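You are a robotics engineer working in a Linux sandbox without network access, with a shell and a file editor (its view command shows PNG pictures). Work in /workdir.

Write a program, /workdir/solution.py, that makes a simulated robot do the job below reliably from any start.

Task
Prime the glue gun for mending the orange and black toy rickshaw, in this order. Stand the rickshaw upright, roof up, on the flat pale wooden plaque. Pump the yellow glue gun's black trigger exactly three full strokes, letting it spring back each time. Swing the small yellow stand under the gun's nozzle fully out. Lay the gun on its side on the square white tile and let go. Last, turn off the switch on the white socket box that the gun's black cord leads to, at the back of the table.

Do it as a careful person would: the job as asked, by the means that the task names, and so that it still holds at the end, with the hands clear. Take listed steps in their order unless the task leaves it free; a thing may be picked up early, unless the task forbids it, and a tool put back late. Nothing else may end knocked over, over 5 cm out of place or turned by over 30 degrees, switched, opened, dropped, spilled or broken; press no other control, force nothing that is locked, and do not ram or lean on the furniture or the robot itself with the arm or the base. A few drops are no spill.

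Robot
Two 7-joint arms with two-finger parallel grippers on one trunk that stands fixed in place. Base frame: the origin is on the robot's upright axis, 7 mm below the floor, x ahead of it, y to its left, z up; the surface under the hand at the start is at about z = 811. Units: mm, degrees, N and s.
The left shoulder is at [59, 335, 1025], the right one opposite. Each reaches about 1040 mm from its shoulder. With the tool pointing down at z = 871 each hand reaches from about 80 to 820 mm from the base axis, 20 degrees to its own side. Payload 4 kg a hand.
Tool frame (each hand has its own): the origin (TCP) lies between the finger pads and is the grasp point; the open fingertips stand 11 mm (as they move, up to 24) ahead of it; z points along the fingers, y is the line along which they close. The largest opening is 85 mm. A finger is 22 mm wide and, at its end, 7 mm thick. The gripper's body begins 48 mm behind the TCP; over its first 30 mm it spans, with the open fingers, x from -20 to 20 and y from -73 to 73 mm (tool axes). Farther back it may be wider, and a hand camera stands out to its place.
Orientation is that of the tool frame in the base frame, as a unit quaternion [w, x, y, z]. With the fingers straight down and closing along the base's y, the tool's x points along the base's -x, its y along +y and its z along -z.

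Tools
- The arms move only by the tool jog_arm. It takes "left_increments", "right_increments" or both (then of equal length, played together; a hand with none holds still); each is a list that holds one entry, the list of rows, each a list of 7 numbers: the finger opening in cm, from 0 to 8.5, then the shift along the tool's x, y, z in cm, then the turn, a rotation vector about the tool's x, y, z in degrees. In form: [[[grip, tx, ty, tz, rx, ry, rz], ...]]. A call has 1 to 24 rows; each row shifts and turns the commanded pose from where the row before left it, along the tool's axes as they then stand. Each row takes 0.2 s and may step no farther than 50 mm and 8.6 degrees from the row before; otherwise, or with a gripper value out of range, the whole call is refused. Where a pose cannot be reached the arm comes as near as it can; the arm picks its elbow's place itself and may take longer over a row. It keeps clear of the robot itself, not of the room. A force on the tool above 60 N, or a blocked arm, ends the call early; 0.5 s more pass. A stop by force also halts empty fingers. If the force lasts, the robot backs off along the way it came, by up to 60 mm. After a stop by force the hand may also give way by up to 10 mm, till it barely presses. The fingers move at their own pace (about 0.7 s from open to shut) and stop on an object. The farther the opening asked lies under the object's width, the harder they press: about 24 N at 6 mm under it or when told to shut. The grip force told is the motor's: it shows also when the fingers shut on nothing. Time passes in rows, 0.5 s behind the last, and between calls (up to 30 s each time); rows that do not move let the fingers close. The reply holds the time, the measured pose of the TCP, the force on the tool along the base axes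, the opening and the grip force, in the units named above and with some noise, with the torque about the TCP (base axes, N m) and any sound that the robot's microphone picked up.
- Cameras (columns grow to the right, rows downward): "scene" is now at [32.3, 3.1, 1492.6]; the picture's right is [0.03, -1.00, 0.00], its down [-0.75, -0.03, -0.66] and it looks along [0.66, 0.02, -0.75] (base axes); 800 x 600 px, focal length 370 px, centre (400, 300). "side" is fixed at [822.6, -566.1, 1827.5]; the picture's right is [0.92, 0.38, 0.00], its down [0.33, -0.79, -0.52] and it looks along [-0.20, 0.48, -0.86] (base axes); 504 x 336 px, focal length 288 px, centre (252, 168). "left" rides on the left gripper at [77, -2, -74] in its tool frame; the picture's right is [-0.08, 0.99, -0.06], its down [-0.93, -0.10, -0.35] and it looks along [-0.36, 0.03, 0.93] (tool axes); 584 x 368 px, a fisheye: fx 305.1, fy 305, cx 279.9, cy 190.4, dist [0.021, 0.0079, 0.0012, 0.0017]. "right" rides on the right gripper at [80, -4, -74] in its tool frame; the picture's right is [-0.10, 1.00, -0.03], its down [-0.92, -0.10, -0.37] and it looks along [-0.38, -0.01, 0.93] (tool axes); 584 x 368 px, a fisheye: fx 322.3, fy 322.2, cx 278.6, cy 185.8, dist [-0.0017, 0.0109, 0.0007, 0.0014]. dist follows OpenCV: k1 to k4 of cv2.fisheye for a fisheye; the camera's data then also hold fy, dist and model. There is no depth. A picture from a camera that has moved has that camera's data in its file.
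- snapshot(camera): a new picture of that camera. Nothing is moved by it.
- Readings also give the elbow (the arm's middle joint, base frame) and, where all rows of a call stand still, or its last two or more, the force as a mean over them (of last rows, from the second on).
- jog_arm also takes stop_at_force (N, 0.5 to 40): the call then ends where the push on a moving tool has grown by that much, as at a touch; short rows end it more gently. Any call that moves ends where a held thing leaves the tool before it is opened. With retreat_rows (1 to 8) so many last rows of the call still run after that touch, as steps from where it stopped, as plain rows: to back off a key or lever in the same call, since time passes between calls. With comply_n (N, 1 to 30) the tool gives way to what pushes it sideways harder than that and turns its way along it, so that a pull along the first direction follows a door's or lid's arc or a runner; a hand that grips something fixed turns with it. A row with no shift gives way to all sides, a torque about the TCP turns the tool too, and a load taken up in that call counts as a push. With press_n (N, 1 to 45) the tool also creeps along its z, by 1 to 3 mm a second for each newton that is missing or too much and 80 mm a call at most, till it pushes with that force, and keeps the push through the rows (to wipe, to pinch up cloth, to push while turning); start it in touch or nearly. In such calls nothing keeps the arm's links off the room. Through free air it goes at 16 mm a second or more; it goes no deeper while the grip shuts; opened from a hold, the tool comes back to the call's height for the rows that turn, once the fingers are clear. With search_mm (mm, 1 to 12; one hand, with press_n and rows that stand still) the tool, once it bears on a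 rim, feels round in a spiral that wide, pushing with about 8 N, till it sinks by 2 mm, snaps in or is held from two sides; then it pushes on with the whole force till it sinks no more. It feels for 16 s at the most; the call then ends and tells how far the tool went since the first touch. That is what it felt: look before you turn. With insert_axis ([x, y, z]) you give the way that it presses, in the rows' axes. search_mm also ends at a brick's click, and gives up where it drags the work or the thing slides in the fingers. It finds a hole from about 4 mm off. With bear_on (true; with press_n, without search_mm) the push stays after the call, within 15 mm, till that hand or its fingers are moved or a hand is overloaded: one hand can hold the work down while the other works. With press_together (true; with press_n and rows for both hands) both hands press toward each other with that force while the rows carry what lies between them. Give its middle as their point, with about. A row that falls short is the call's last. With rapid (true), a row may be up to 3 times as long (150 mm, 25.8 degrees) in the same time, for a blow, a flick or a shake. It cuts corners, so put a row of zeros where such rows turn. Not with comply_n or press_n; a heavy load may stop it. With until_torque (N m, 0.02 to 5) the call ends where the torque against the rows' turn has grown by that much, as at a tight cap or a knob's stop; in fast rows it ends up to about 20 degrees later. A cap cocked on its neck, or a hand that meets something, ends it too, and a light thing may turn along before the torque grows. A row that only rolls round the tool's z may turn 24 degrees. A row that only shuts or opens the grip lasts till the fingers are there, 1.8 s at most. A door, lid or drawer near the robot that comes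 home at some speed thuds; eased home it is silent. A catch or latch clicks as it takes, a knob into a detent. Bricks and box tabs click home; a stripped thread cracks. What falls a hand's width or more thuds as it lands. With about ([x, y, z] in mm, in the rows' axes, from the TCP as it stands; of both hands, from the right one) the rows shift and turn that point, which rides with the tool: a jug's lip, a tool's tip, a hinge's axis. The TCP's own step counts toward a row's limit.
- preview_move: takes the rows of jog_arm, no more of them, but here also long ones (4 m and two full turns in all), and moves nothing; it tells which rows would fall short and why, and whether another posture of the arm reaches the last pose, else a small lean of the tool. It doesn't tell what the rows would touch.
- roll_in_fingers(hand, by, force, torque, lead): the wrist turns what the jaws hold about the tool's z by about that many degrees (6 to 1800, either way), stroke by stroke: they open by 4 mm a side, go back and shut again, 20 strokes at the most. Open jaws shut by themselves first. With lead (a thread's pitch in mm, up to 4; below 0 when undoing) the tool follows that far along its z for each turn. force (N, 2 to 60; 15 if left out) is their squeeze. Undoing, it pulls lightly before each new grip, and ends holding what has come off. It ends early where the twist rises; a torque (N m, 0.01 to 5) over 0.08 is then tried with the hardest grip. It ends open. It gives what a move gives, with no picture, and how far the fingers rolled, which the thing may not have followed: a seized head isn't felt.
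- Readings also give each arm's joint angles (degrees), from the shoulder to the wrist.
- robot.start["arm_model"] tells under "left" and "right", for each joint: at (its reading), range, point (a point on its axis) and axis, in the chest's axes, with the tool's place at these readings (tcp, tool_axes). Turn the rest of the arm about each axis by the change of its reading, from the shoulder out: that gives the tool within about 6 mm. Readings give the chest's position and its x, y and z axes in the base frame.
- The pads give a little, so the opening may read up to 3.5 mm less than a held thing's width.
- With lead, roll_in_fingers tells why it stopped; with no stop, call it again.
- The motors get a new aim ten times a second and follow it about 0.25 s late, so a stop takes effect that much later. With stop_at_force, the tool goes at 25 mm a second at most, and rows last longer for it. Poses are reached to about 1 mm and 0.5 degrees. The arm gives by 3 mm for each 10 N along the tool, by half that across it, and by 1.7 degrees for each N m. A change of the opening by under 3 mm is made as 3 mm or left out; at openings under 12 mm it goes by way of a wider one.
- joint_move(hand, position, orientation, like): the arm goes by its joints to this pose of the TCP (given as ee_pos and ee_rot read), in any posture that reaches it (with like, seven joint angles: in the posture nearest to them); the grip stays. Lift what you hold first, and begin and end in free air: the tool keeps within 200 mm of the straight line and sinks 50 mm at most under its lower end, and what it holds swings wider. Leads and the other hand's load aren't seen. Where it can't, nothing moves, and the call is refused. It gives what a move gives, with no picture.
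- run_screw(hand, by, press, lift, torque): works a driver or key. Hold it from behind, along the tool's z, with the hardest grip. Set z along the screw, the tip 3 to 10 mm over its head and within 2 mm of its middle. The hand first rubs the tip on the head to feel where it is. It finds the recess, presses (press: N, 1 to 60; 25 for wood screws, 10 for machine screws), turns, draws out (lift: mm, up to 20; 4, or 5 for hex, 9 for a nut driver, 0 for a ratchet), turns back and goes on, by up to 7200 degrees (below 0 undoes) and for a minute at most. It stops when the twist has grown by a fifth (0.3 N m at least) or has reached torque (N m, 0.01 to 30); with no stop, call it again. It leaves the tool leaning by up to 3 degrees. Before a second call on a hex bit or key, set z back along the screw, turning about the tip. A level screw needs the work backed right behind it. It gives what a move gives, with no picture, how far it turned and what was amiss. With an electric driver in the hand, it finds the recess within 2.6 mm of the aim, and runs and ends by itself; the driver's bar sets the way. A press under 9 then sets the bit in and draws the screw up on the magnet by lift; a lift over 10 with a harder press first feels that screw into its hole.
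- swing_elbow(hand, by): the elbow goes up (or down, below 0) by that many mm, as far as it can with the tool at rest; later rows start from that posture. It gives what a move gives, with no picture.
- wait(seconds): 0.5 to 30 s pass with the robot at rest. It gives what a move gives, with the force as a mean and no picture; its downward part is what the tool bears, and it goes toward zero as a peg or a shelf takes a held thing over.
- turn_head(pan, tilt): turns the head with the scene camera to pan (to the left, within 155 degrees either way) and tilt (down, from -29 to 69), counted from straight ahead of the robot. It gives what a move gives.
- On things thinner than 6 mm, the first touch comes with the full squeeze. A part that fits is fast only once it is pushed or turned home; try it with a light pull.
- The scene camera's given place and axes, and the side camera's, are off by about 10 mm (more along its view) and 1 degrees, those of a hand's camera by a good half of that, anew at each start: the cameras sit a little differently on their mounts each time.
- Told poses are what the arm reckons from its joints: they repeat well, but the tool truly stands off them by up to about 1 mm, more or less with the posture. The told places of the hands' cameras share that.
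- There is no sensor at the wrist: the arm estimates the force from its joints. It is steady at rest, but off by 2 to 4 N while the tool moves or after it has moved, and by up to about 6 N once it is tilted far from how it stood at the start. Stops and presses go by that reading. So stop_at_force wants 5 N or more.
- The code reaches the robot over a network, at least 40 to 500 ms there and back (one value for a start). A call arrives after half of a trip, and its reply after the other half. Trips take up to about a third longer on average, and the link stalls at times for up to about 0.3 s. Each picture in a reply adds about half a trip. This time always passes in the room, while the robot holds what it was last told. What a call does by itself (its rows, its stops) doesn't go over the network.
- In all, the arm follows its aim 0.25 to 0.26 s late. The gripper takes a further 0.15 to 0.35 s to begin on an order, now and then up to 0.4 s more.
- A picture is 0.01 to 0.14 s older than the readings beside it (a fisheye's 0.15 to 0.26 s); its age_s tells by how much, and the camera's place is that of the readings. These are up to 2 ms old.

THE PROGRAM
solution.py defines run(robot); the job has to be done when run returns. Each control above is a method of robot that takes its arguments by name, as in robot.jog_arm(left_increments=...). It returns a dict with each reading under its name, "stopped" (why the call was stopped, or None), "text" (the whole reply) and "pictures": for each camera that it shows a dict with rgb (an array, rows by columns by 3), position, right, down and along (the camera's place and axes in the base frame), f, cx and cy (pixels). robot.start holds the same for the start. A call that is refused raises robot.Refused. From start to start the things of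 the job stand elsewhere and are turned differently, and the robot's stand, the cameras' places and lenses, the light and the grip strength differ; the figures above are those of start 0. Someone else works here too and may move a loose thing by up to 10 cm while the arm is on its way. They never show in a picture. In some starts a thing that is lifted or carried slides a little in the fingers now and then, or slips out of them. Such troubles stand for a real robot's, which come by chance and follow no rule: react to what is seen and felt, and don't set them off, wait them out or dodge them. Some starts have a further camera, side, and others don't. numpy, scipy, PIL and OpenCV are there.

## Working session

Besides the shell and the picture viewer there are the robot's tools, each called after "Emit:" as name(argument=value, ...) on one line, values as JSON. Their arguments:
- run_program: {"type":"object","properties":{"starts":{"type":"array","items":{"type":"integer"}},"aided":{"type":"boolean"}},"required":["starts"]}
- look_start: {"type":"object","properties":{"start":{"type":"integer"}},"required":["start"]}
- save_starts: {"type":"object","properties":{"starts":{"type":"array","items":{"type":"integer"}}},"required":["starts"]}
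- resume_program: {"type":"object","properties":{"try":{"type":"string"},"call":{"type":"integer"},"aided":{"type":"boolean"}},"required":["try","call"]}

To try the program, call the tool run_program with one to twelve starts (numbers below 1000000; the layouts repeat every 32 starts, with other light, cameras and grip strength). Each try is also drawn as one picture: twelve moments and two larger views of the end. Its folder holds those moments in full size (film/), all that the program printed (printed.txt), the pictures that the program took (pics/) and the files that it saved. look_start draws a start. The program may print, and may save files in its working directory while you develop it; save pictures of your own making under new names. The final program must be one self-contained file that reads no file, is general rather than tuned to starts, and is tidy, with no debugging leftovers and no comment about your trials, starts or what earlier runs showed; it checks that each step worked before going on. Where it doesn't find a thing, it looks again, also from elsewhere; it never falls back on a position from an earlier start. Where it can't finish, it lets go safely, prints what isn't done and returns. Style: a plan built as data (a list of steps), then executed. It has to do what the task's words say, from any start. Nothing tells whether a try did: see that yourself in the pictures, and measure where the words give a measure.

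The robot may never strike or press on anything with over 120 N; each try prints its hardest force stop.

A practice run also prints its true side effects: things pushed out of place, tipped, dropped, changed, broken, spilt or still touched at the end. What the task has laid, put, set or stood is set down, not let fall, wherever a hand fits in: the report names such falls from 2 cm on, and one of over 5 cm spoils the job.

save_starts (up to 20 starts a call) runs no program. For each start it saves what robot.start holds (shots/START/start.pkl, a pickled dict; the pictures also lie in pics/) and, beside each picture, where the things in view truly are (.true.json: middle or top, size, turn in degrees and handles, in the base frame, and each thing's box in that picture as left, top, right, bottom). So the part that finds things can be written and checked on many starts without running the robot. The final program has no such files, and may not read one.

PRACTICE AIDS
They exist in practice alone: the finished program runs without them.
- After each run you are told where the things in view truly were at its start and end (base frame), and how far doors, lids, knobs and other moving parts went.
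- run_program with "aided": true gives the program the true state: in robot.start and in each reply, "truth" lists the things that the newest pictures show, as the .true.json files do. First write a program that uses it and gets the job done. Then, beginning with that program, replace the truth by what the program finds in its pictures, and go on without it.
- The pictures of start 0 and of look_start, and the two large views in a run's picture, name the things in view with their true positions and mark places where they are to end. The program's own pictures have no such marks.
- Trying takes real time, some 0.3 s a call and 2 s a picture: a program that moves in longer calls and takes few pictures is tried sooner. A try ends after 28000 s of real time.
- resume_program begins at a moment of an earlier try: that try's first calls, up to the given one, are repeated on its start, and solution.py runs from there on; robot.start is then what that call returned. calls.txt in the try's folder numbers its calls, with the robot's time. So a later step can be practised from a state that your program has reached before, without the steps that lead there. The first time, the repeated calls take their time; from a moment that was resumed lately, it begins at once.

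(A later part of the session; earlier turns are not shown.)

```bash
cd /workdir && wc -l dev/p*.py solution.py && cat dev/p4_job.py
```

```text
   275 dev/p1_geom.py
   349 dev/p2_vision.py
   238 dev/p3_robot.py
   598 dev/p4_job.py
     8 dev/pics.py
  1500 solution.py
  2968 total


# ---------------------------------------------------------------- where the hands go

HOVER = 130          # the hand looks from this far before it goes in
CLEARANCE = 14       # of a carried thing over what it is to be set on
TRIGGER_SPAN = 76.5  # from the back of the handle to the front of the released trigger
TRIGGER_TRAVEL = 15
GUN_MIDDLE = np.array([-9, -15, -16])  # of the side on which the gun lies
HELD_YAW = -85       # of the held gun: the nozzle points to the free hand
BRACED_YAW = -60     # of the gun when one hand squeezes it and the other holds its barrel
LAID_TURN = -120     # of the gun from its saucer to the tile: the cord then passes under the handle, not the barrel
LEVEL_ENTRY = ((-125, 65, 0), (-35, 5, 0))  # the gun's way to the tile, nozzle first past the fingers that hold the tile
HIGH_ENTRY = ((0, 0, 80),)                  # the same from above, which takes the cord over the tile's edge


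def rickshaw_grasps(toy):
    """Across the hood, leaning along the toy as far as the reach asks for."""
    for heading, pitch, swivel, roll in product((0, 180), range(0, 61, 5), (0, -12, 12), (0, -8, 8)):
        along = 10 if heading and pitch > 25 else -22
        axes = rot_z(swivel) @ toy.R @ rot([roll, 0, 0]) @ tool_axes(heading, pitch, heading)
        yield pitch / 10 + abs(swivel) / 3 + abs(roll) / 2 + heading / 180, Pose(toy.at([along, 0, 16]), axes)


def rickshaw_push(toy, way):
    """A corner of the shut fingers, pointing along the way, low against the near side of the rickshaw's front."""
    side = np.sign(wrap(toy.yaw - way))
    axes = tool_axes(way + 90 * side, 55, way)
    return Pose(toy.at([36, 22 * side, -14]) - axes @ [-11, 0, fingertip(0)], axes)


def barrel_grasps(gun):
    for pitch in range(-21, 46, 3):
        yield abs(pitch), Pose(gun.at([18, -52, 12]), gun.R @ tool_axes(0, pitch, 0))


def barrel_brace(gun):
    """Across the barrel behind the folded stand, leaning away from the hand at the trigger."""
    return Pose(gun.at([39, -53, 11]), gun.R @ tool_axes(0, 22, 180))


def handle_grasps(gun):
    for heading, pitch in product((-73, 107), (0, 10, -10, 20, -20, 30)):
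        yield abs(pitch), Pose(gun.at([-61.5, 6, 0]), gun.R @ tool_axes(heading, pitch, -73)).backed(14 + abs(pitch) / 8)


def trigger_grasps(gun):
    """One finger behind the handle and one in front of the trigger."""
    for cost, axes in enumerate((gun.R, rot_z(gun.yaw))):
        yield cost, Pose(gun.at([-39, -14, 0]), axes @ tool_axes(-90)).backed(8)


def stand_push(gun, angle):
    """Shut fingers against the end of the stand when it points at that angle, leaning away from the other hand."""
    tips = gun.at(STAND_PIVOT) + gun.R @ rot_z(angle) @ [21 * gun.k + 11, -11, -8]
    return Pose(tips, gun.R @ tool_axes(angle, 20, 180)).backed(fingertip(0))


def tile_holds(gun, tile):
    """The lower edge of the shut fingers on the tile, between the barrel and the handle of the gun that is to lie there."""
    spot = tile.at([0, 0, TILE.rest]) + 36 * tile.k * toward(gun.yaw + 45)
    for side in (45, 60, 30, 75):
        axes = tool_axes(gun.yaw + side, 32, gun.yaw + side + 180)
        yield abs(side - 45) / 10, Pose(spot - axes @ [11, 0, fingertip(0)], axes)


def rocker_pushes(socket):
    """The lower edge of the shut fingers on the OFF end of the rocker."""
    for lean in range(40, 62, 3):
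        axes = tool_axes(socket.yaw, lean, socket.yaw)
        yield lean, Pose(socket.at([-13.5, 0, 5.5]) - axes @ [-11, 0, fingertip(0)], axes)


def rickshaw_goals(plaque):
    """Poses of the rickshaw a little above the middle of the plaque, best along its length."""
    top = plaque.at([0, 0, PLAQUE.rest]) + CLEARANCE * UP
    for turn in range(0, 360, 15):
        yield abs(wrap(turn, 180)) / 15, RICKSHAW.resting(top, plaque.yaw + turn, top[2], plaque.k)


def gun_goals(tile, yaw):
    top = tile.at([0, 0, TILE.rest]) + CLEARANCE * UP
    for turn in (0, -5, 5, 10):
        yield abs(turn), gun_over(top, yaw + turn, tile.k)


def gun_over(point, yaw, k):
    """The gun lying level with the middle of its lower side at the point."""
    return Pose(point - k * rot_z(yaw) @ GUN_MIDDLE, rot_z(yaw), k)


def gun_gap(gun, point):
    return np.linalg.norm(gun.at(np.concatenate(GUN.layers["yellow"])) - point, axis=1).min()


def tilt(pose):
    return between(pose.R[:, 2], UP)


def same_place(shape, a, b, tolerance):
    return max(apart(a.p, b.p), abs(wrap(a.yaw - b.yaw, shape.period))) < tolerance


def turn_between(a, b):
    return length(rotvec(a.R.T @ b.R))


# ---------------------------------------------------------------- the job

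class Job:
    def __init__(self, robot):
        self.body = Body(robot)
        self.hand, self.helper = self.body.left, self.body.right
        self.table = None    # a place on the table top, with the size factor of the things
        self.home = None     # the pose of the gun on its saucer
        self.bench = None    # a free place on the table, behind the gun's saucer
        self.places = {}     # where each thing was last known to be
        self.held = None     # the thing in the hand
        self.held_width = 0
        self.refuge = None   # a pose of the held thing from which it can safely be set down
        self.strokes = 0

    # -------- seeing

    def survey(self):
        """Find the gun, then measure the cameras and the table from views around it."""
        for overview in self.body.overviews():
            zones = (Pose(np.array([700.0, 50.0, 780.0]), np.eye(3), k) for k in (0.95, 0.83, 1.08))
            gun = next(filter(None, (locate([overview], GUN, zone, 550, 0.08) for zone in zones)), None)
            if gun:
                break
        require(gun, "the glue gun is not in sight")
        middle = overview.eye + (gun.at([0, 100, -GUN.rest]) - overview.eye) * 0.93 / gun.k
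        self.body.headroom = middle[2] + 170
        views, anchors = [overview], []
        for arm in self.body.arms:
            views += [arm.view(middle + [0, 50 * side, 0], 310 if side else 280, 75 * side, 15 if side else 35)
                      for side in (arm.sign, 0, -arm.sign)]
            anchors += finger_anchor(views[-3:], arm.pose)
            arm.park()
        level = calibrate(views, middle, anchors)
        self.body.headroom = level + 170
        zone = Pose(at_height(middle, level), np.eye(3), 0.93 * (overview.eye[2] - level) / (overview.eye[2] - middle[2]))
        gun = require(locate(views, GUN, zone, 300, 0.05), "the views of the glue gun do not agree")
        self.table = replace(zone, k=gun.k)
        self.places[GUN] = self.home = gun
        spots = [at_height(gun.at([-back, -side, 0]), level) for back, side in product(range(128, 400, 5), (25, 40, 55))]
        self.bench = next((spot for spot in spots if apart(spot, self.hand.shoulder) < STRETCH - 40
                           and apart(spot, self.helper.shoulder) < STRETCH + 50), spots[-1])
        note("SURVEY guess", middle[2], "level", level, "k", gun.k, off_truth(GUN, gun), self.body.mounts)  # DEV

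    def all_in_sight(self):
        return all(self.seek(shape) for shape in (TILE, PLAQUE, RICKSHAW))

    def top_of(self, shape):
        return self.places[shape].at([0, 0, shape.rest])[2]

    def zone(self, point):
        return replace(self.table, p=at_height(point, self.table.p[2]))

    def sightings(self, shape):
        """Where a thing seems to be: as seen from the head, then from the hands all over the table."""
        for view in self.body.overviews():
            yield locate([view], shape, self.table, 750)
        spots = [self.bench + offset for offset in ([-130, -80, 0], [0, 350, 0], [330, -450, 0], [-130, 200, 0], [330, 400, 0])]
        for spot in ([self.places[shape].p] if shape in self.places else []) + spots:
            with suppress(Trouble):
                yield locate([self.body.arm_for(spot).view(spot, 450)], shape, self.zone(spot), 350)

    def seek(self, shape):
        """Search the whole table for a thing, and make sure of it from close by."""
        for guess in filter(None, self.sightings(shape)):
            with suppress(Trouble):
                view = self.body.arm_for(guess.p).view(guess.p, 330, lean=40 if shape is SOCKET else 15)
                self.places[shape] = require(locate([view], shape, self.zone(guess.p), 220), "it is something else")
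                note("SEEK", shape.name, off_truth(shape, self.places[shape]))  # DEV
                return self.places[shape]
        raise Trouble(f"the {shape.name} is not in sight")

    def follow(self, shape, views, under=None):
        """Find a thing again in new views, at or near its last place; None if it is not there."""
        if under:
            views = [copy(view) for view in views]
            for view in views:
                view.hide([self.places[under].at(part) for parts in under.layers.values() for part in parts])
        last = self.places[shape]
        pose, agreement = fit(views, shape, last, slack=(8, 8) if shape is self.held else None)
        note("FOLLOW", shape.name, agreement, off_truth(shape, pose))  # DEV
        if agreement < shape.sure:
            unmoved = agreement > 0.75 * shape.sure and same_place(shape, pose, last, 8)
            pose = locate(views, shape, self.zone(last.p), 260) or (pose if unmoved else None)
            note("  ->", pose and off_truth(shape, pose))  # DEV
        if pose:
            self.places[shape] = pose
        return pose

    def glance(self):
        return [self.hand.look(), self.body.overview()]

    # -------- handling

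    def grasp_for(self, shape, grasps, goals=()):
        """The easiest grasp of a thing with which the hand also gets it to one of the goals."""
        pose = self.places[shape]
        grasp = self.hand.easiest(grasps(pose), lambda grasp: not goals or any(
            self.hand.reaches(grasp.carried(pose, goal).shifted(-2 * CLEARANCE * UP)) for _, goal in goals))
        return require(grasp, f"the {shape.name} is out of reach")

    def reach_for(self, shape, grasps, opening, goals=()):
        """Bring the open fingers round a thing, following it if it is moved meanwhile."""
        for _ in range(6):
            self.helper.park()
            aim = self.grasp_for(shape, grasps, goals)
            self.hand.travel(self.hand.within_reach(aim.backed(HOVER)), opening)
            pose = self.follow(shape, self.glance())
            if not pose:
                self.seek(shape)
                continue
            grasp = self.grasp_for(shape, grasps, goals)
            if length(grasp.p - aim.p) > 25 or turn_between(aim, grasp) > 20:
                continue
            self.hand.move(grasp.backed(50), step=25)
            if not self.stayed(shape, pose):
                continue
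            self.hand.feel(grasp, 9)
            if length(self.hand.pose.p - grasp.p) < 4:
                return
            self.hand.back_off(60)
        raise Trouble(f"the fingers did not get round the {shape.name}")

    def stayed(self, shape, pose):
        now = self.follow(shape, [self.hand.look()])
        return now is not None and same_place(shape, now, pose, 4)

    def pick_up(self, shape, grasps, width, lift, goals=()):
        width *= self.table.k
        self.reach_for(shape, grasps, width + 22, list(goals))
        self.hand.set_grip(width - 16, 3)
        self.held, self.held_width, self.refuge = shape, width, self.places[shape].shifted(lift * UP)
        require(abs(self.hand.width - width) < 9, f"the fingers missed the {shape.name}")
        self.carry(self.refuge)

    def hand_for(self, goal):
        """The hand's pose that puts the held thing at the goal."""
        return self.hand.pose.carried(self.places[self.held], goal)

    def easiest_goal(self, goals):
        pose = self.places[self.held]
        hand = self.hand.easiest((cost + turn_between(pose, goal) / 45, self.hand_for(goal)) for cost, goal in goals)
        return hand and pose.carried(self.hand.pose, hand)

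    def carry(self, *goals):
        start = self.hand.pose
        try:
            self.hand.move(*[self.hand_for(goal) for goal in goals], step=18, turn=6)
        finally:
            self.places[self.held] = self.places[self.held].carried(start, self.hand.pose)
        require(self.has_hold(), f"the {self.held.name} slipped out of the fingers")

    def has_hold(self):
        return self.held is not None and self.hand.width > self.held_width - 12

    def see_held(self, views):
        require(self.has_hold(), f"the {self.held.name} slipped out of the fingers")
        return require(self.follow(self.held, views), f"the {self.held.name} is not seen in the hand")

    def lower(self, level):
        """Lower the held thing till it bears on what is at that level."""
        start = self.hand.pose
        drop = self.held.lowest(self.places[self.held]) - level
        if self.has_hold() and not self.hand.feel(start.shifted(-max(0, drop - 6) * UP), 8):
            self.hand.feel(start.shifted(-(drop + 4) * UP), 6, step=1.2)
        self.places[self.held] = self.places[self.held].carried(start, self.hand.pose)

    def unhand(self):
        self.held = None
        self.hand.set_grip(self.held_width + 20)
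        self.hand.back_off(HOVER)

    def bring_to(self, support, goals_on, lookout=lambda goal: goal, more_views=list):
        """Carry the held thing up to a support, following that if it has been moved. Returns its goal on the support.

        If the support is gone or out of reach, the thing goes back down.
        """
        goal = self.easiest_goal(goals_on(self.places[support]))
        for _ in range(4):
            if not goal:
                break
            pose, aim = self.places[self.held], lookout(goal)
            self.carry(replace(pose, p=at_height(pose.p, max(pose.p[2], aim.p[2]))), aim)
            views = self.glance()
            self.see_held(views)
            base = self.follow(support, more_views() + views, under=self.held)
            goal = base and self.easiest_goal(goals_on(base))
            if goal and length(lookout(goal).p - aim.p) < 20:
                return goal
            self.helper.park()
        self.put_back()
        self.seek(support)
        raise Trouble(f"the {support.name} was not where the hand could get to it")

    def put_back(self):
        """Set the held thing down in a safe place, and see where it is now, also if it has slipped out."""
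        shape = self.held
        if self.has_hold():
            with suppress(Trouble):
                self.carry(self.refuge)
        self.lower(self.table.p[2])
        self.unhand()
        if not self.follow(shape, self.glance()):
            self.seek(shape)

    def let_go(self):
        """Free both hands safely, whatever they were doing."""
        for arm in (self.helper, self.hand):
            with suppress(Trouble):
                if arm is self.hand and self.held:
                    self.put_back()
                elif arm.pose.p[2] < self.body.headroom - 60:
                    arm.set_grip(arm.width + 24 if arm.width > 5 else arm.grip)
                    arm.back_off(80)
                if arm is self.helper:
                    arm.park()

    def rests_on(self, shape, support, middle, tolerance):
        """Whether the thing lies level with that place of it near the middle of the support."""
        views = self.glance()
        pose, base = self.follow(shape, views), self.follow(support, views, under=shape)
        return bool(pose and base) and tilt(pose) < 15 and apart(pose.at(middle), base.p) < tolerance * base.k

    # -------- the rickshaw

    def stand_rickshaw(self):
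        if not self.hand.easiest(rickshaw_grasps(self.places[RICKSHAW])):
            self.turn_rickshaw()
        self.pick_up(RICKSHAW, rickshaw_grasps, 52, 2 * PLAQUE.rest + CLEARANCE, rickshaw_goals(self.places[PLAQUE]))
        self.carry(self.bring_to(PLAQUE, rickshaw_goals))
        self.lower(self.top_of(PLAQUE))
        self.unhand()

    def turn_rickshaw(self):
        """Swing the front of a far rickshaw away about its rear axle, so that a leaning hand can take it from behind."""
        toy = self.seek(RICKSHAW)
        way = azimuth(toy.p - self.hand.shoulder)
        axle = Pose(toy.at([-28, 0, 0]), np.eye(3))
        pushes = [rickshaw_push(toy.carried(axle, replace(axle, R=rot_z(turn))), way)
                  for turn in np.linspace(0, np.clip(0.7 * wrap(way - toy.yaw), -60, 60), 20)]
        self.hand.travel(pushes[0].backed(HOVER), WIDE_OPEN)
        require(self.stayed(RICKSHAW, toy), "the rickshaw was moved")
        self.hand.set_grip(0)
        self.hand.move(pushes[0].shifted(-20 * toward(way)), step=20)
        self.hand.play(pushes, stop_at_force=10)
        self.hand.back_off(HOVER)
        self.seek(RICKSHAW)

    def rickshaw_stands(self):
        return self.rests_on(RICKSHAW, PLAQUE, np.zeros(3), 22)

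    # -------- the trigger

    def draw_back_gun(self):
        """Lay the gun flat with just its nozzle over the saucer, or nearer still if the trigger is out of reach there."""
        self.hand.park()
        goals = []
        for back, side in product(range(56, 300, 15), range(-40, 130, 20)):
            goal = GUN.resting(self.home.at([-back, side, 0]), self.home.yaw, self.table.p[2] + CLEARANCE, self.home.k)
            crowding = sum(max(0, 100 - gun_gap(goal, self.places[other].p)) for other in (TILE, PLAQUE))
            if abs(side) <= max(0, back - 90) and self.hand.easiest(trigger_grasps(goal.shifted(25 * goal.R[:, 0]))):
                goals.append((np.hypot(back, side) + 3 * crowding, goal))
        self.pick_up(GUN, barrel_grasps, 45, 14)
        goal = require(self.easiest_goal(goals), "there is no place for the glue gun within reach")
        self.carry(goal.shifted(-self.home.local(goal.p)[1] * goal.R[:, 1]), goal)
        self.lower(self.table.p[2])
        self.unhand()

    def trigger_in_reach(self):
        gun = self.follow(GUN, self.glance())
        return bool(gun and tilt(gun) < 12 and self.hand.easiest(trigger_grasps(gun)))

    def pump_trigger(self):
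        opening = TRIGGER_SPAN * self.table.k + 9
        self.reach_for(GUN, trigger_grasps, opening)
        while self.strokes < 3:
            clicks, home = self.body.clicks, False
            try:
                home = self.squeeze() or self.pull_braced()
            finally:
                self.strokes += max(home, self.body.clicks - clicks)
            self.release(opening)
            require(home, "the trigger did not go all the way in")
        self.hand.back_off(HOVER)

    def travel_left(self):
        """How far the squeezed trigger still is from home."""
        return self.hand.width - (TRIGGER_SPAN - TRIGGER_TRAVEL) * self.table.k

    def squeeze(self):
        """Press the trigger with the grip alone, giving way so that the gun stays put. Returns whether it is surely home."""
        rest = self.grasp_for(GUN, trigger_grasps)
        self.hand.move(rest)
        self.hand.set_grip(self.hand.width - self.travel_left() - 35, 1)
        for _ in range(2):
            self.hand.play([rest.shifted(7 * rest.R[:, 1]).backed(4)] * 16)
            if self.travel_left() < 1.2:
                break
        note("STROKE", self.strokes, self.travel_left(), self.hand.reading("grip_force"))  # DEV
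        require(self.travel_left() > -8, "the fingers missed the trigger")
        return self.travel_left() < (2.4 if self.hand.reading("grip_force") > 30 else 1.2)

    def pull_braced(self):
        """For a trigger too stiff for the grip: the arm pulls on it as well, while the other hand holds the barrel."""
        gun, hand = self.places[GUN], self.hand.pose
        goals = [self.over_bench(yaw, 2) for yaw in (gun.yaw, BRACED_YAW)]
        near = barrel_brace(goals[-1]).backed(40)
        goals[-1] = goals[-1].carried(near, self.helper.within_reach(near))
        self.hand.move(*[hand.carried(gun, goal) for goal in goals], step=18, turn=6)
        self.places[GUN] = goals[-1]
        self.helper.travel(self.helper.within_reach(barrel_brace(goals[-1]).backed(110)), 67)
        brace = barrel_brace(require(self.follow(GUN, [self.helper.look(), self.hand.look()]), "the glue gun is gone"))
        self.helper.move(brace.backed(40))
        require(not self.helper.feel(brace, 9), "the fingers met something beside the barrel")
        self.helper.set_grip(15, 3)
        way, at_home = self.hand.pose.R[:, 1], []

        def stays_home():
            at_home.append(self.travel_left() < 2.4)
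            return sum(at_home) >= 3

        home = self.hand.press(self.hand.pose.shifted(8 * way), way, stays_home)
        self.helper.set_grip(67)
        self.helper.back_off(110)
        return home

    def release(self, opening):
        self.hand.move(self.grasp_for(GUN, trigger_grasps).backed(4), grip=opening)
        for _ in range(4):
            self.body.call("wait", seconds=1.0)
            view = self.hand.look()
            if trigger_is_out(view, require(self.follow(GUN, [view]), "the glue gun is gone from the fingers")):
                return
            self.hand.move(self.grasp_for(GUN, trigger_grasps).backed(4))
        raise Trouble("the trigger did not spring back")

    def trigger_pumped(self):
        return self.strokes == 3

    # -------- the stand

    def hold_gun(self, goals):
        """Hold the gun by its handle, lying level over the bench, in a grasp that gets it to one of the goals."""
        if self.held and not self.easiest_goal(goals):
            self.put_back()
        if not self.held:
            self.pick_up(GUN, handle_grasps, 38, 22, goals)
            self.carry(self.over_bench(self.places[GUN].yaw), self.over_bench(HELD_YAW))
            self.refuge = self.places[GUN]

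    def over_bench(self, yaw, height=24):
        return gun_over(self.bench + height * UP, yaw, self.table.k)

    def swing_stand(self):
        self.hold_gun([(0, self.over_bench(HELD_YAW))])
        angle = self.see_stand() - 28
        gun, clicks = self.places[GUN], self.body.clicks
        self.helper.move(stand_push(gun, angle).backed(35))
        require(not self.helper.feel(stand_push(gun, angle), 9), "the fingers met something beside the stand")
        for end in (STAND_OUT - 1, STAND_OUT + 5, STAND_OUT + 11):
            arc = [stand_push(gun, a) for a in np.linspace(angle, end, 2 + int((end - angle) / 5))]
            if self.helper.play(arc, stop_at_force=35) or self.body.clicks > clicks:
                break
            angle = end
        eased = self.helper.pose.shifted(6 * self.helper.pose.R[:, 1])
        self.helper.move(eased, step=20)
        self.helper.back_off(110)

    def see_stand(self):
        self.helper.travel(stand_push(self.places[GUN], 35).backed(110), 0)
        view = self.helper.look()
        angle = stand_angle(view, self.see_held([view, self.hand.look()]))
        note("STAND", angle)  # DEV
        return require(angle, "the stand is not in sight")

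    def stand_is_out(self):
        return self.see_stand() > STAND_OUT - 14

    # -------- the tile

    def lay_gun(self):
        self.helper.park()
        if not self.held and self.gun_lies():
            return
        goals_on = partial(gun_goals, yaw=self.home.yaw + LAID_TURN)
        self.hold_gun(list(goals_on(self.places[TILE])))
        goal = self.bring_to(TILE, goals_on, lambda goal: self.entry(goal)[0], self.views_of_tile)
        hold = self.tile_hold()
        self.helper.move(hold.backed(18), grip=0, step=25)
        self.helper.feel(hold.shifted(-5 * UP), 9, step=2)
        self.helper.play([self.helper.pose.shifted(-4 * UP)] * 2)
        self.carry(*self.entry(goal), goal)
        self.lower(self.top_of(TILE))
        self.unhand()
        self.helper.back_off(HOVER)

    def entry(self, goal):
        """The poses by which the gun comes to its goal: level, unless the plaque is in the way."""
        level, high = ([goal.shifted(goal.R @ offset) for offset in way] for way in (LEVEL_ENTRY, HIGH_ENTRY))
        return level if all(gun_gap(pose, self.places[PLAQUE].p) > 115 for pose in level) else high

    def tile_hold(self):
        """Where the free hand keeps the cord from pushing the tile away."""
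        return require(self.helper.easiest(tile_holds(self.places[GUN], self.places[TILE])), "the tile is out of reach")

    def views_of_tile(self):
        self.helper.travel(self.helper.within_reach(self.tile_hold().backed(HOVER)), 50)
        return [self.helper.look()]

    def gun_lies(self):
        self.helper.park()
        return self.rests_on(GUN, TILE, GUN_MIDDLE, 34)

    # -------- the switch

    def turn_off(self):
        arm = self.body.arm_for(self.seek(SOCKET).p)
        socket = self.see_socket(arm)
        push = require(arm.easiest(rocker_pushes(socket)), "the switch is out of reach")
        arm.set_grip(0)
        arm.move(push.shifted(38 * UP).backed(20), push.shifted(17 * UP), step=20)
        clicks = self.body.clicks
        arm.press(push.shifted(-6 * UP), unit(socket.R @ [-0.06, 0, -1]), lambda: self.body.clicks > clicks)
        arm.move(push.shifted(38 * UP).backed(20))

    def see_socket(self, arm):
        views = [arm.look()]
        for distance in (260, 190):
            views.insert(0, arm.view(self.places[SOCKET].at([0, 30, 0]), distance, lean=40))
            socket, agreement = fit_switch(views[:2], self.places[SOCKET])
            note("SOCKET", agreement, off_truth(SOCKET, socket))  # DEV
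            require(agreement > 0.55, "the switch is not where it seemed to be")
            self.places[SOCKET] = socket
        return socket

    def lamp_is_dark(self):
        socket = self.places[SOCKET]
        view = self.body.arm_for(socket.p).view(socket.at([0, 30, 0]), 220, lean=40)
        lit, dark = (fit_switch([view], socket, state)[1] for state in (True, False))
        note("LAMP", lit, dark)  # DEV
        return dark > max(lit, 0.4)


# ---------------------------------------------------------------- the plan

@dataclass
class Step:
    name: str
    act: Callable
    check: Callable
    tries: int


PLAN = [
    Step("find the things on the table", Job.survey, Job.all_in_sight, 2),
    Step("stand the rickshaw on the plaque", Job.stand_rickshaw, Job.rickshaw_stands, 6),
    Step("draw the glue gun back on its saucer", Job.draw_back_gun, Job.trigger_in_reach, 6),
    Step("pump the trigger three full strokes", Job.pump_trigger, Job.trigger_pumped, 5),
    Step("swing the stand fully out", Job.swing_stand, Job.stand_is_out, 6),
    Step("lay the glue gun on the tile", Job.lay_gun, Job.gun_lies, 6),
    Step("turn off the switch on the socket box", Job.turn_off, Job.lamp_is_dark, 4),
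]


def carry_out(job, step):
    for _ in range(step.tries):
        note("=====", step.name)  # DEV
        try:
            step.act(job)
            if step.check(job):
                return True
            print(f"{step.name}: the check failed")
        except Trouble as trouble:
            print(f"{step.name}: {trouble}")
            note("TROUBLE", trouble)  # DEV
            job.let_go()
    return False


def run(robot):
    job = Job(robot)
    remaining = list(PLAN)
    try:
        while remaining and carry_out(job, remaining[0]):
            remaining.pop(0)
    finally:
        job.let_go()
        for arm in job.body.arms:
            with suppress(Trouble):
                arm.park()
        print("Not done: " + "; ".join(step.name for step in remaining) if remaining else "All steps done.")
```

```bash
cd /workdir && cat dev/p1_geom.py
```

```text
"""Prime the glue gun: rickshaw on the plaque, three trigger strokes, stand out, gun on the tile, socket off.

Lengths are in mm and angles in degrees. Shapes are given at a nominal size; the size
of the things at hand is measured in the pictures.
"""
from contextlib import suppress
from copy import copy
from dataclasses import dataclass, replace
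from functools import cached_property, partial
from itertools import product
from typing import Callable

import cv2
import numpy as np
from scipy import ndimage
from scipy.optimize import least_squares, minimize
from scipy.spatial.transform import Rotation

UP = np.array([0.0, 0.0, 1.0])
FINGERS_DOWN = np.diag([1.0, -1.0, -1.0])
PAPER = 1.0  # most features of the table top lie on the newspaper, this far above it


class Trouble(Exception):
    """A step could not be done."""


def require(value, complaint):
    if not value:
        raise Trouble(complaint)
    return value


# ---------------------------------------------------------------- geometry

def rot(vector):
    return Rotation.from_rotvec(vector, degrees=True).as_matrix()


def rotvec(matrix):
    return Rotation.from_matrix(matrix).as_rotvec(degrees=True)


def rot_z(angle):
    return rot([0, 0, angle])


def unit(v):
    v = np.asarray(v, float)
    return v / np.maximum(np.linalg.norm(v, axis=-1, keepdims=True), 1e-9)


def length(v):
    return float(np.linalg.norm(v))


def apart(a, b):
    """The distance of two points as seen from above."""
    return length((a - b)[:2])


def wrap(angle, period=360):
    return (angle + period / 2) % period - period / 2


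def azimuth(v):
    return float(np.degrees(np.arctan2(v[1], v[0])))


def toward(angle):
    return np.array([np.cos(np.radians(angle)), np.sin(np.radians(angle)), 0.0])


def between(a, b):
    return float(np.degrees(np.arccos(np.clip(unit(a) @ unit(b), -1, 1))))


def at_height(point, z):
    return np.array([point[0], point[1], z], float)


@dataclass
class Pose:
    """Place p, axes R and size factor k of a thing or a tool."""
    p: np.ndarray
    R: np.ndarray
    k: float = 1.0

    @property
    def yaw(self):
        return azimuth(self.R[:, 0])

    def at(self, local):
        return self.p + self.k * np.asarray(local, float) @ self.R.T

    def local(self, points):
        return (np.asarray(points, float) - self.p) @ self.R / self.k

    def shifted(self, by):
        return replace(self, p=self.p + by)

    def backed(self, by):
        return self.shifted(-by * self.R[:, 2])

    def part_way(self, goal, share):
        return replace(self, p=self.p + share * (goal.p - self.p), R=self.R @ rot(share * rotvec(self.R.T @ goal.R)))

    def carried(self, old, new):
        """Where this pose goes when it rides along from the pose old to the pose new."""
        turn = new.R @ old.R.T
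        return replace(self, p=new.p + turn @ (self.p - old.p), R=turn @ self.R)


# ---------------------------------------------------------------- cameras

class View:
    """A picture with its camera model. The mount (shift and turn) is shared by all views of a camera."""

    def __init__(self, camera, picture, mount):
        self.camera = camera
        self.picture = picture
        self.mount = mount
        self.rgb = np.ascontiguousarray(picture["rgb"], dtype=np.uint8)
        self.told = Pose(np.array(picture["position"], float),
                         Rotation.from_matrix(np.column_stack([picture[a] for a in ("right", "down", "along")])).as_matrix())
        self.focal = np.array([picture["f"], picture.get("fy", picture["f"])], float)
        self.centre = np.array([picture["cx"], picture["cy"]], float)
        self.fisheye = picture.get("model") == "fisheye"
        self.dist = np.array(picture["dist"], float) if self.fisheye else None
        self.hidden = np.zeros(self.rgb.shape[:2], bool)

    def showing(self, rgb):
        return View(self.camera, {**self.picture, "rgb": rgb}, self.mount)

    @cached_property
    def colours(self):
        return colour_maps(self.rgb)

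    @property
    def eye(self):
        return self.told.at(self.mount[:3])

    @property
    def axes(self):
        return self.told.R @ rot(self.mount[3:])

    def _bend(self, angle):
        return np.polyval([*self.dist[3::-1], 1.0], angle * angle)

    def project(self, points):
        local = (np.asarray(points, float) - self.eye) @ self.axes
        if self.fisheye:
            radius = np.hypot(local[..., 0], local[..., 1]) + 1e-9
            angle = np.arctan2(radius, local[..., 2])
            gain = angle * self._bend(np.minimum(angle, 1.3)) / radius
        else:
            gain = 1 / np.maximum(local[..., 2], 1.0)
        return self.centre + self.focal * local[..., :2] * gain[..., None]

    def hide(self, parts):
        """Mark what lies behind these convex parts as not in view."""
        cover = self.hidden.astype(np.uint8)
        for part in parts:
            if ((part - self.eye) @ self.axes[:, 2]).min() > 10:
                cv2.fillConvexPoly(cover, cv2.convexHull(self.project(part).astype(np.int32)), 1)
        self.hidden = cover > 0

    def sample(self, image, points):
        """The image's values where the points appear, and whether they are in plain view."""
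        pixels = self.project(points).astype(np.float32)
        flat = pixels.reshape(-1, pixels.shape[-2], 2)
        values = cv2.remap(image, flat, None, cv2.INTER_LINEAR, borderMode=cv2.BORDER_REPLICATE)
        seen = cv2.remap((~self.hidden).astype(np.uint8), flat, None, cv2.INTER_NEAREST)
        return values.reshape(pixels.shape[:-1] + image.shape[2:]), seen.reshape(pixels.shape[:-1]) > 0


def level_grid(middle, half, step):
    """Points of a level square; rows run along y and columns along x."""
    ticks = np.arange(-half, half + step / 2, step)
    x, y = np.meshgrid(ticks, ticks)
    return middle + np.stack([x, y, np.zeros_like(x)], -1)


def crossing(eye_a, rays_a, eye_b, rays_b):
    """Where pairs of rays pass each other, and by how much they miss."""
    normal = np.cross(rays_a, rays_b)
    square = np.maximum((normal * normal).sum(-1), 1e-9)
    base = eye_b - eye_a
    depth = (np.cross(base, rays_b) * normal).sum(-1) / square
    return eye_a + depth[..., None] * rays_a, (base * normal).sum(-1) / np.sqrt(square)


def landmarks(view, middle):
    """Bearings and descriptors of features, found in the picture redrawn as from straight above."""
    step = float(np.clip(0.8 * length(view.eye - middle) / view.focal[0], 0.7, 1.6))
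    half = 380
    grey, seen = view.sample(cv2.cvtColor(view.rgb, cv2.COLOR_RGB2GRAY), level_grid(middle, half, step))
    grey = cv2.createCLAHE(2.0, (4, 4)).apply(grey)
    mask = cv2.erode(seen.astype(np.uint8), np.ones((13, 13), np.uint8))
    spots, descriptors = cv2.SIFT_create(1500, contrastThreshold=0.025).detectAndCompute(grey, mask)
    if len(spots) < 8:
        return None
    points = middle + np.array([[s.pt[0] * step - half, s.pt[1] * step - half, 0] for s in spots])
    return unit((points - view.eye) @ view.axes), descriptors, np.array([s.angle for s in spots])


def match_landmarks(views, middle):
    """Pairs of sightings of one feature: the two view numbers and the two bearings of each."""
    marks = [landmarks(view, middle) for view in views]
    found = []
    for i, j in zip(*np.triu_indices(len(views), 1)):
        if marks[i] is None or marks[j] is None:
            continue
        pairs = [(m.queryIdx, m.trainIdx) for m, n in cv2.BFMatcher().knnMatch(marks[i][1], marks[j][1], 2)
                 if m.distance < 0.75 * n.distance]
        if len(pairs) < 5:
            continue
        a, b = np.array(pairs).T
        points, miss = crossing(views[i].eye, marks[i][0][a] @ views[i].axes.T,
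                                views[j].eye, marks[j][0][b] @ views[j].axes.T)
        good = (abs(wrap(marks[i][2][a] - marks[j][2][b])) < 20) & (abs(miss) < 40) & (abs(points[:, 2] - middle[2]) < 200)
        found += [(i, j, marks[i][0][m], marks[j][0][n]) for m, n in np.array(pairs)[good][::1 + good.sum() // 120]]
    require(len(found) >= 60, "too little detail in the pictures to find the table")
    return [np.array(column) for column in zip(*found)]


def calibrate(views, middle, anchors):
    """Adjust the camera mounts till all views agree, and return the height of the table top.

    An anchor is a view, a known point, and the place where that view shows the point to be.
    """
    first, second, bearing_a, bearing_b = match_landmarks(views, middle)
    anchors = [(views.index(view), point, (shown - view.eye) @ view.axes) for view, point, shown in anchors]
    names = sorted({view.camera for view in views})
    owner = [names.index(view.camera) for view in views]
    spread = np.array([[8, 8, 18, 0.8, 0.8, 0.8] if name == "scene" else [4, 4, 10, 0.5, 0.5, 0.5] for name in names]
                      + [[0.4, 0.4, 0.4, 0.06, 0.06, 0.06]] * len(views))
    places = np.array([view.told.p for view in views])
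    axes = np.array([view.told.R for view in views])

    def cameras(x):
        change = x[1:].reshape(-1, 6) * spread
        change = change[owner] + change[len(names):]
        return places + np.einsum("nij,nj->ni", axes, change[:, :3]), axes @ rot(change[:, 3:])

    def sightings(eyes, turned):
        """For each pair of rays: its miss in units of the noise, its height, and the noise of that height."""
        rays_a = np.einsum("nij,nj->ni", turned[first], bearing_a)
        rays_b = np.einsum("nij,nj->ni", turned[second], bearing_b)
        points, miss = crossing(eyes[first], rays_a, eyes[second], rays_b)
        noise = np.linalg.norm(np.hstack([points - eyes[first], points - eyes[second]]), axis=1) / 700
        return miss / noise, points[:, 2], noise * np.hypot(2, 1 / (np.linalg.norm(rays_a - rays_b, axis=1) + 1e-3))

    def residuals(x, tolerance, on_table):
        eyes, turned = cameras(x)
        miss, heights, noise = sightings(eyes, turned)
        errors = np.concatenate([miss, ((heights - x[0]) / noise)[on_table]]) / tolerance
        return np.concatenate([0.5 * np.sign(errors) * np.sqrt(np.log1p(errors ** 2)), x[1:],
                               [(x[0] - FIXED[0]) * 5 if FIXED and len(on_table) else 0],  # DEV
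                               *(((point - eyes[i]) @ turned[i] - shown) / 0.6 for i, point, shown in anchors)])

    x = np.zeros(1 + spread.size)
    for tolerance in (8, 2):
        x = least_squares(residuals, x, args=(tolerance, []), max_nfev=12).x
    for _ in range(2):
        miss, heights, _ = sightings(*cameras(x))
        sound = heights[abs(miss) < 2]
        x[0] = sound[np.argmax((abs(sound[:, None] - sound[::3]) < 2).sum(1))]
        on_table = (abs(heights - x[0]) < 5) & (abs(miss) < 2)
        x = least_squares(residuals, x, args=(1, on_table), max_nfev=12).x
    for view, number in zip(views, owner):
        view.mount[:] = x[1:].reshape(-1, 6)[number] * spread[number]
    note("calibrate", len(first), on_table.sum(), np.bincount(np.r_[first, second]), np.median(abs(miss)))  # DEV
    return float(x[0]) - PAPER
FIXED = []  # DEV
```

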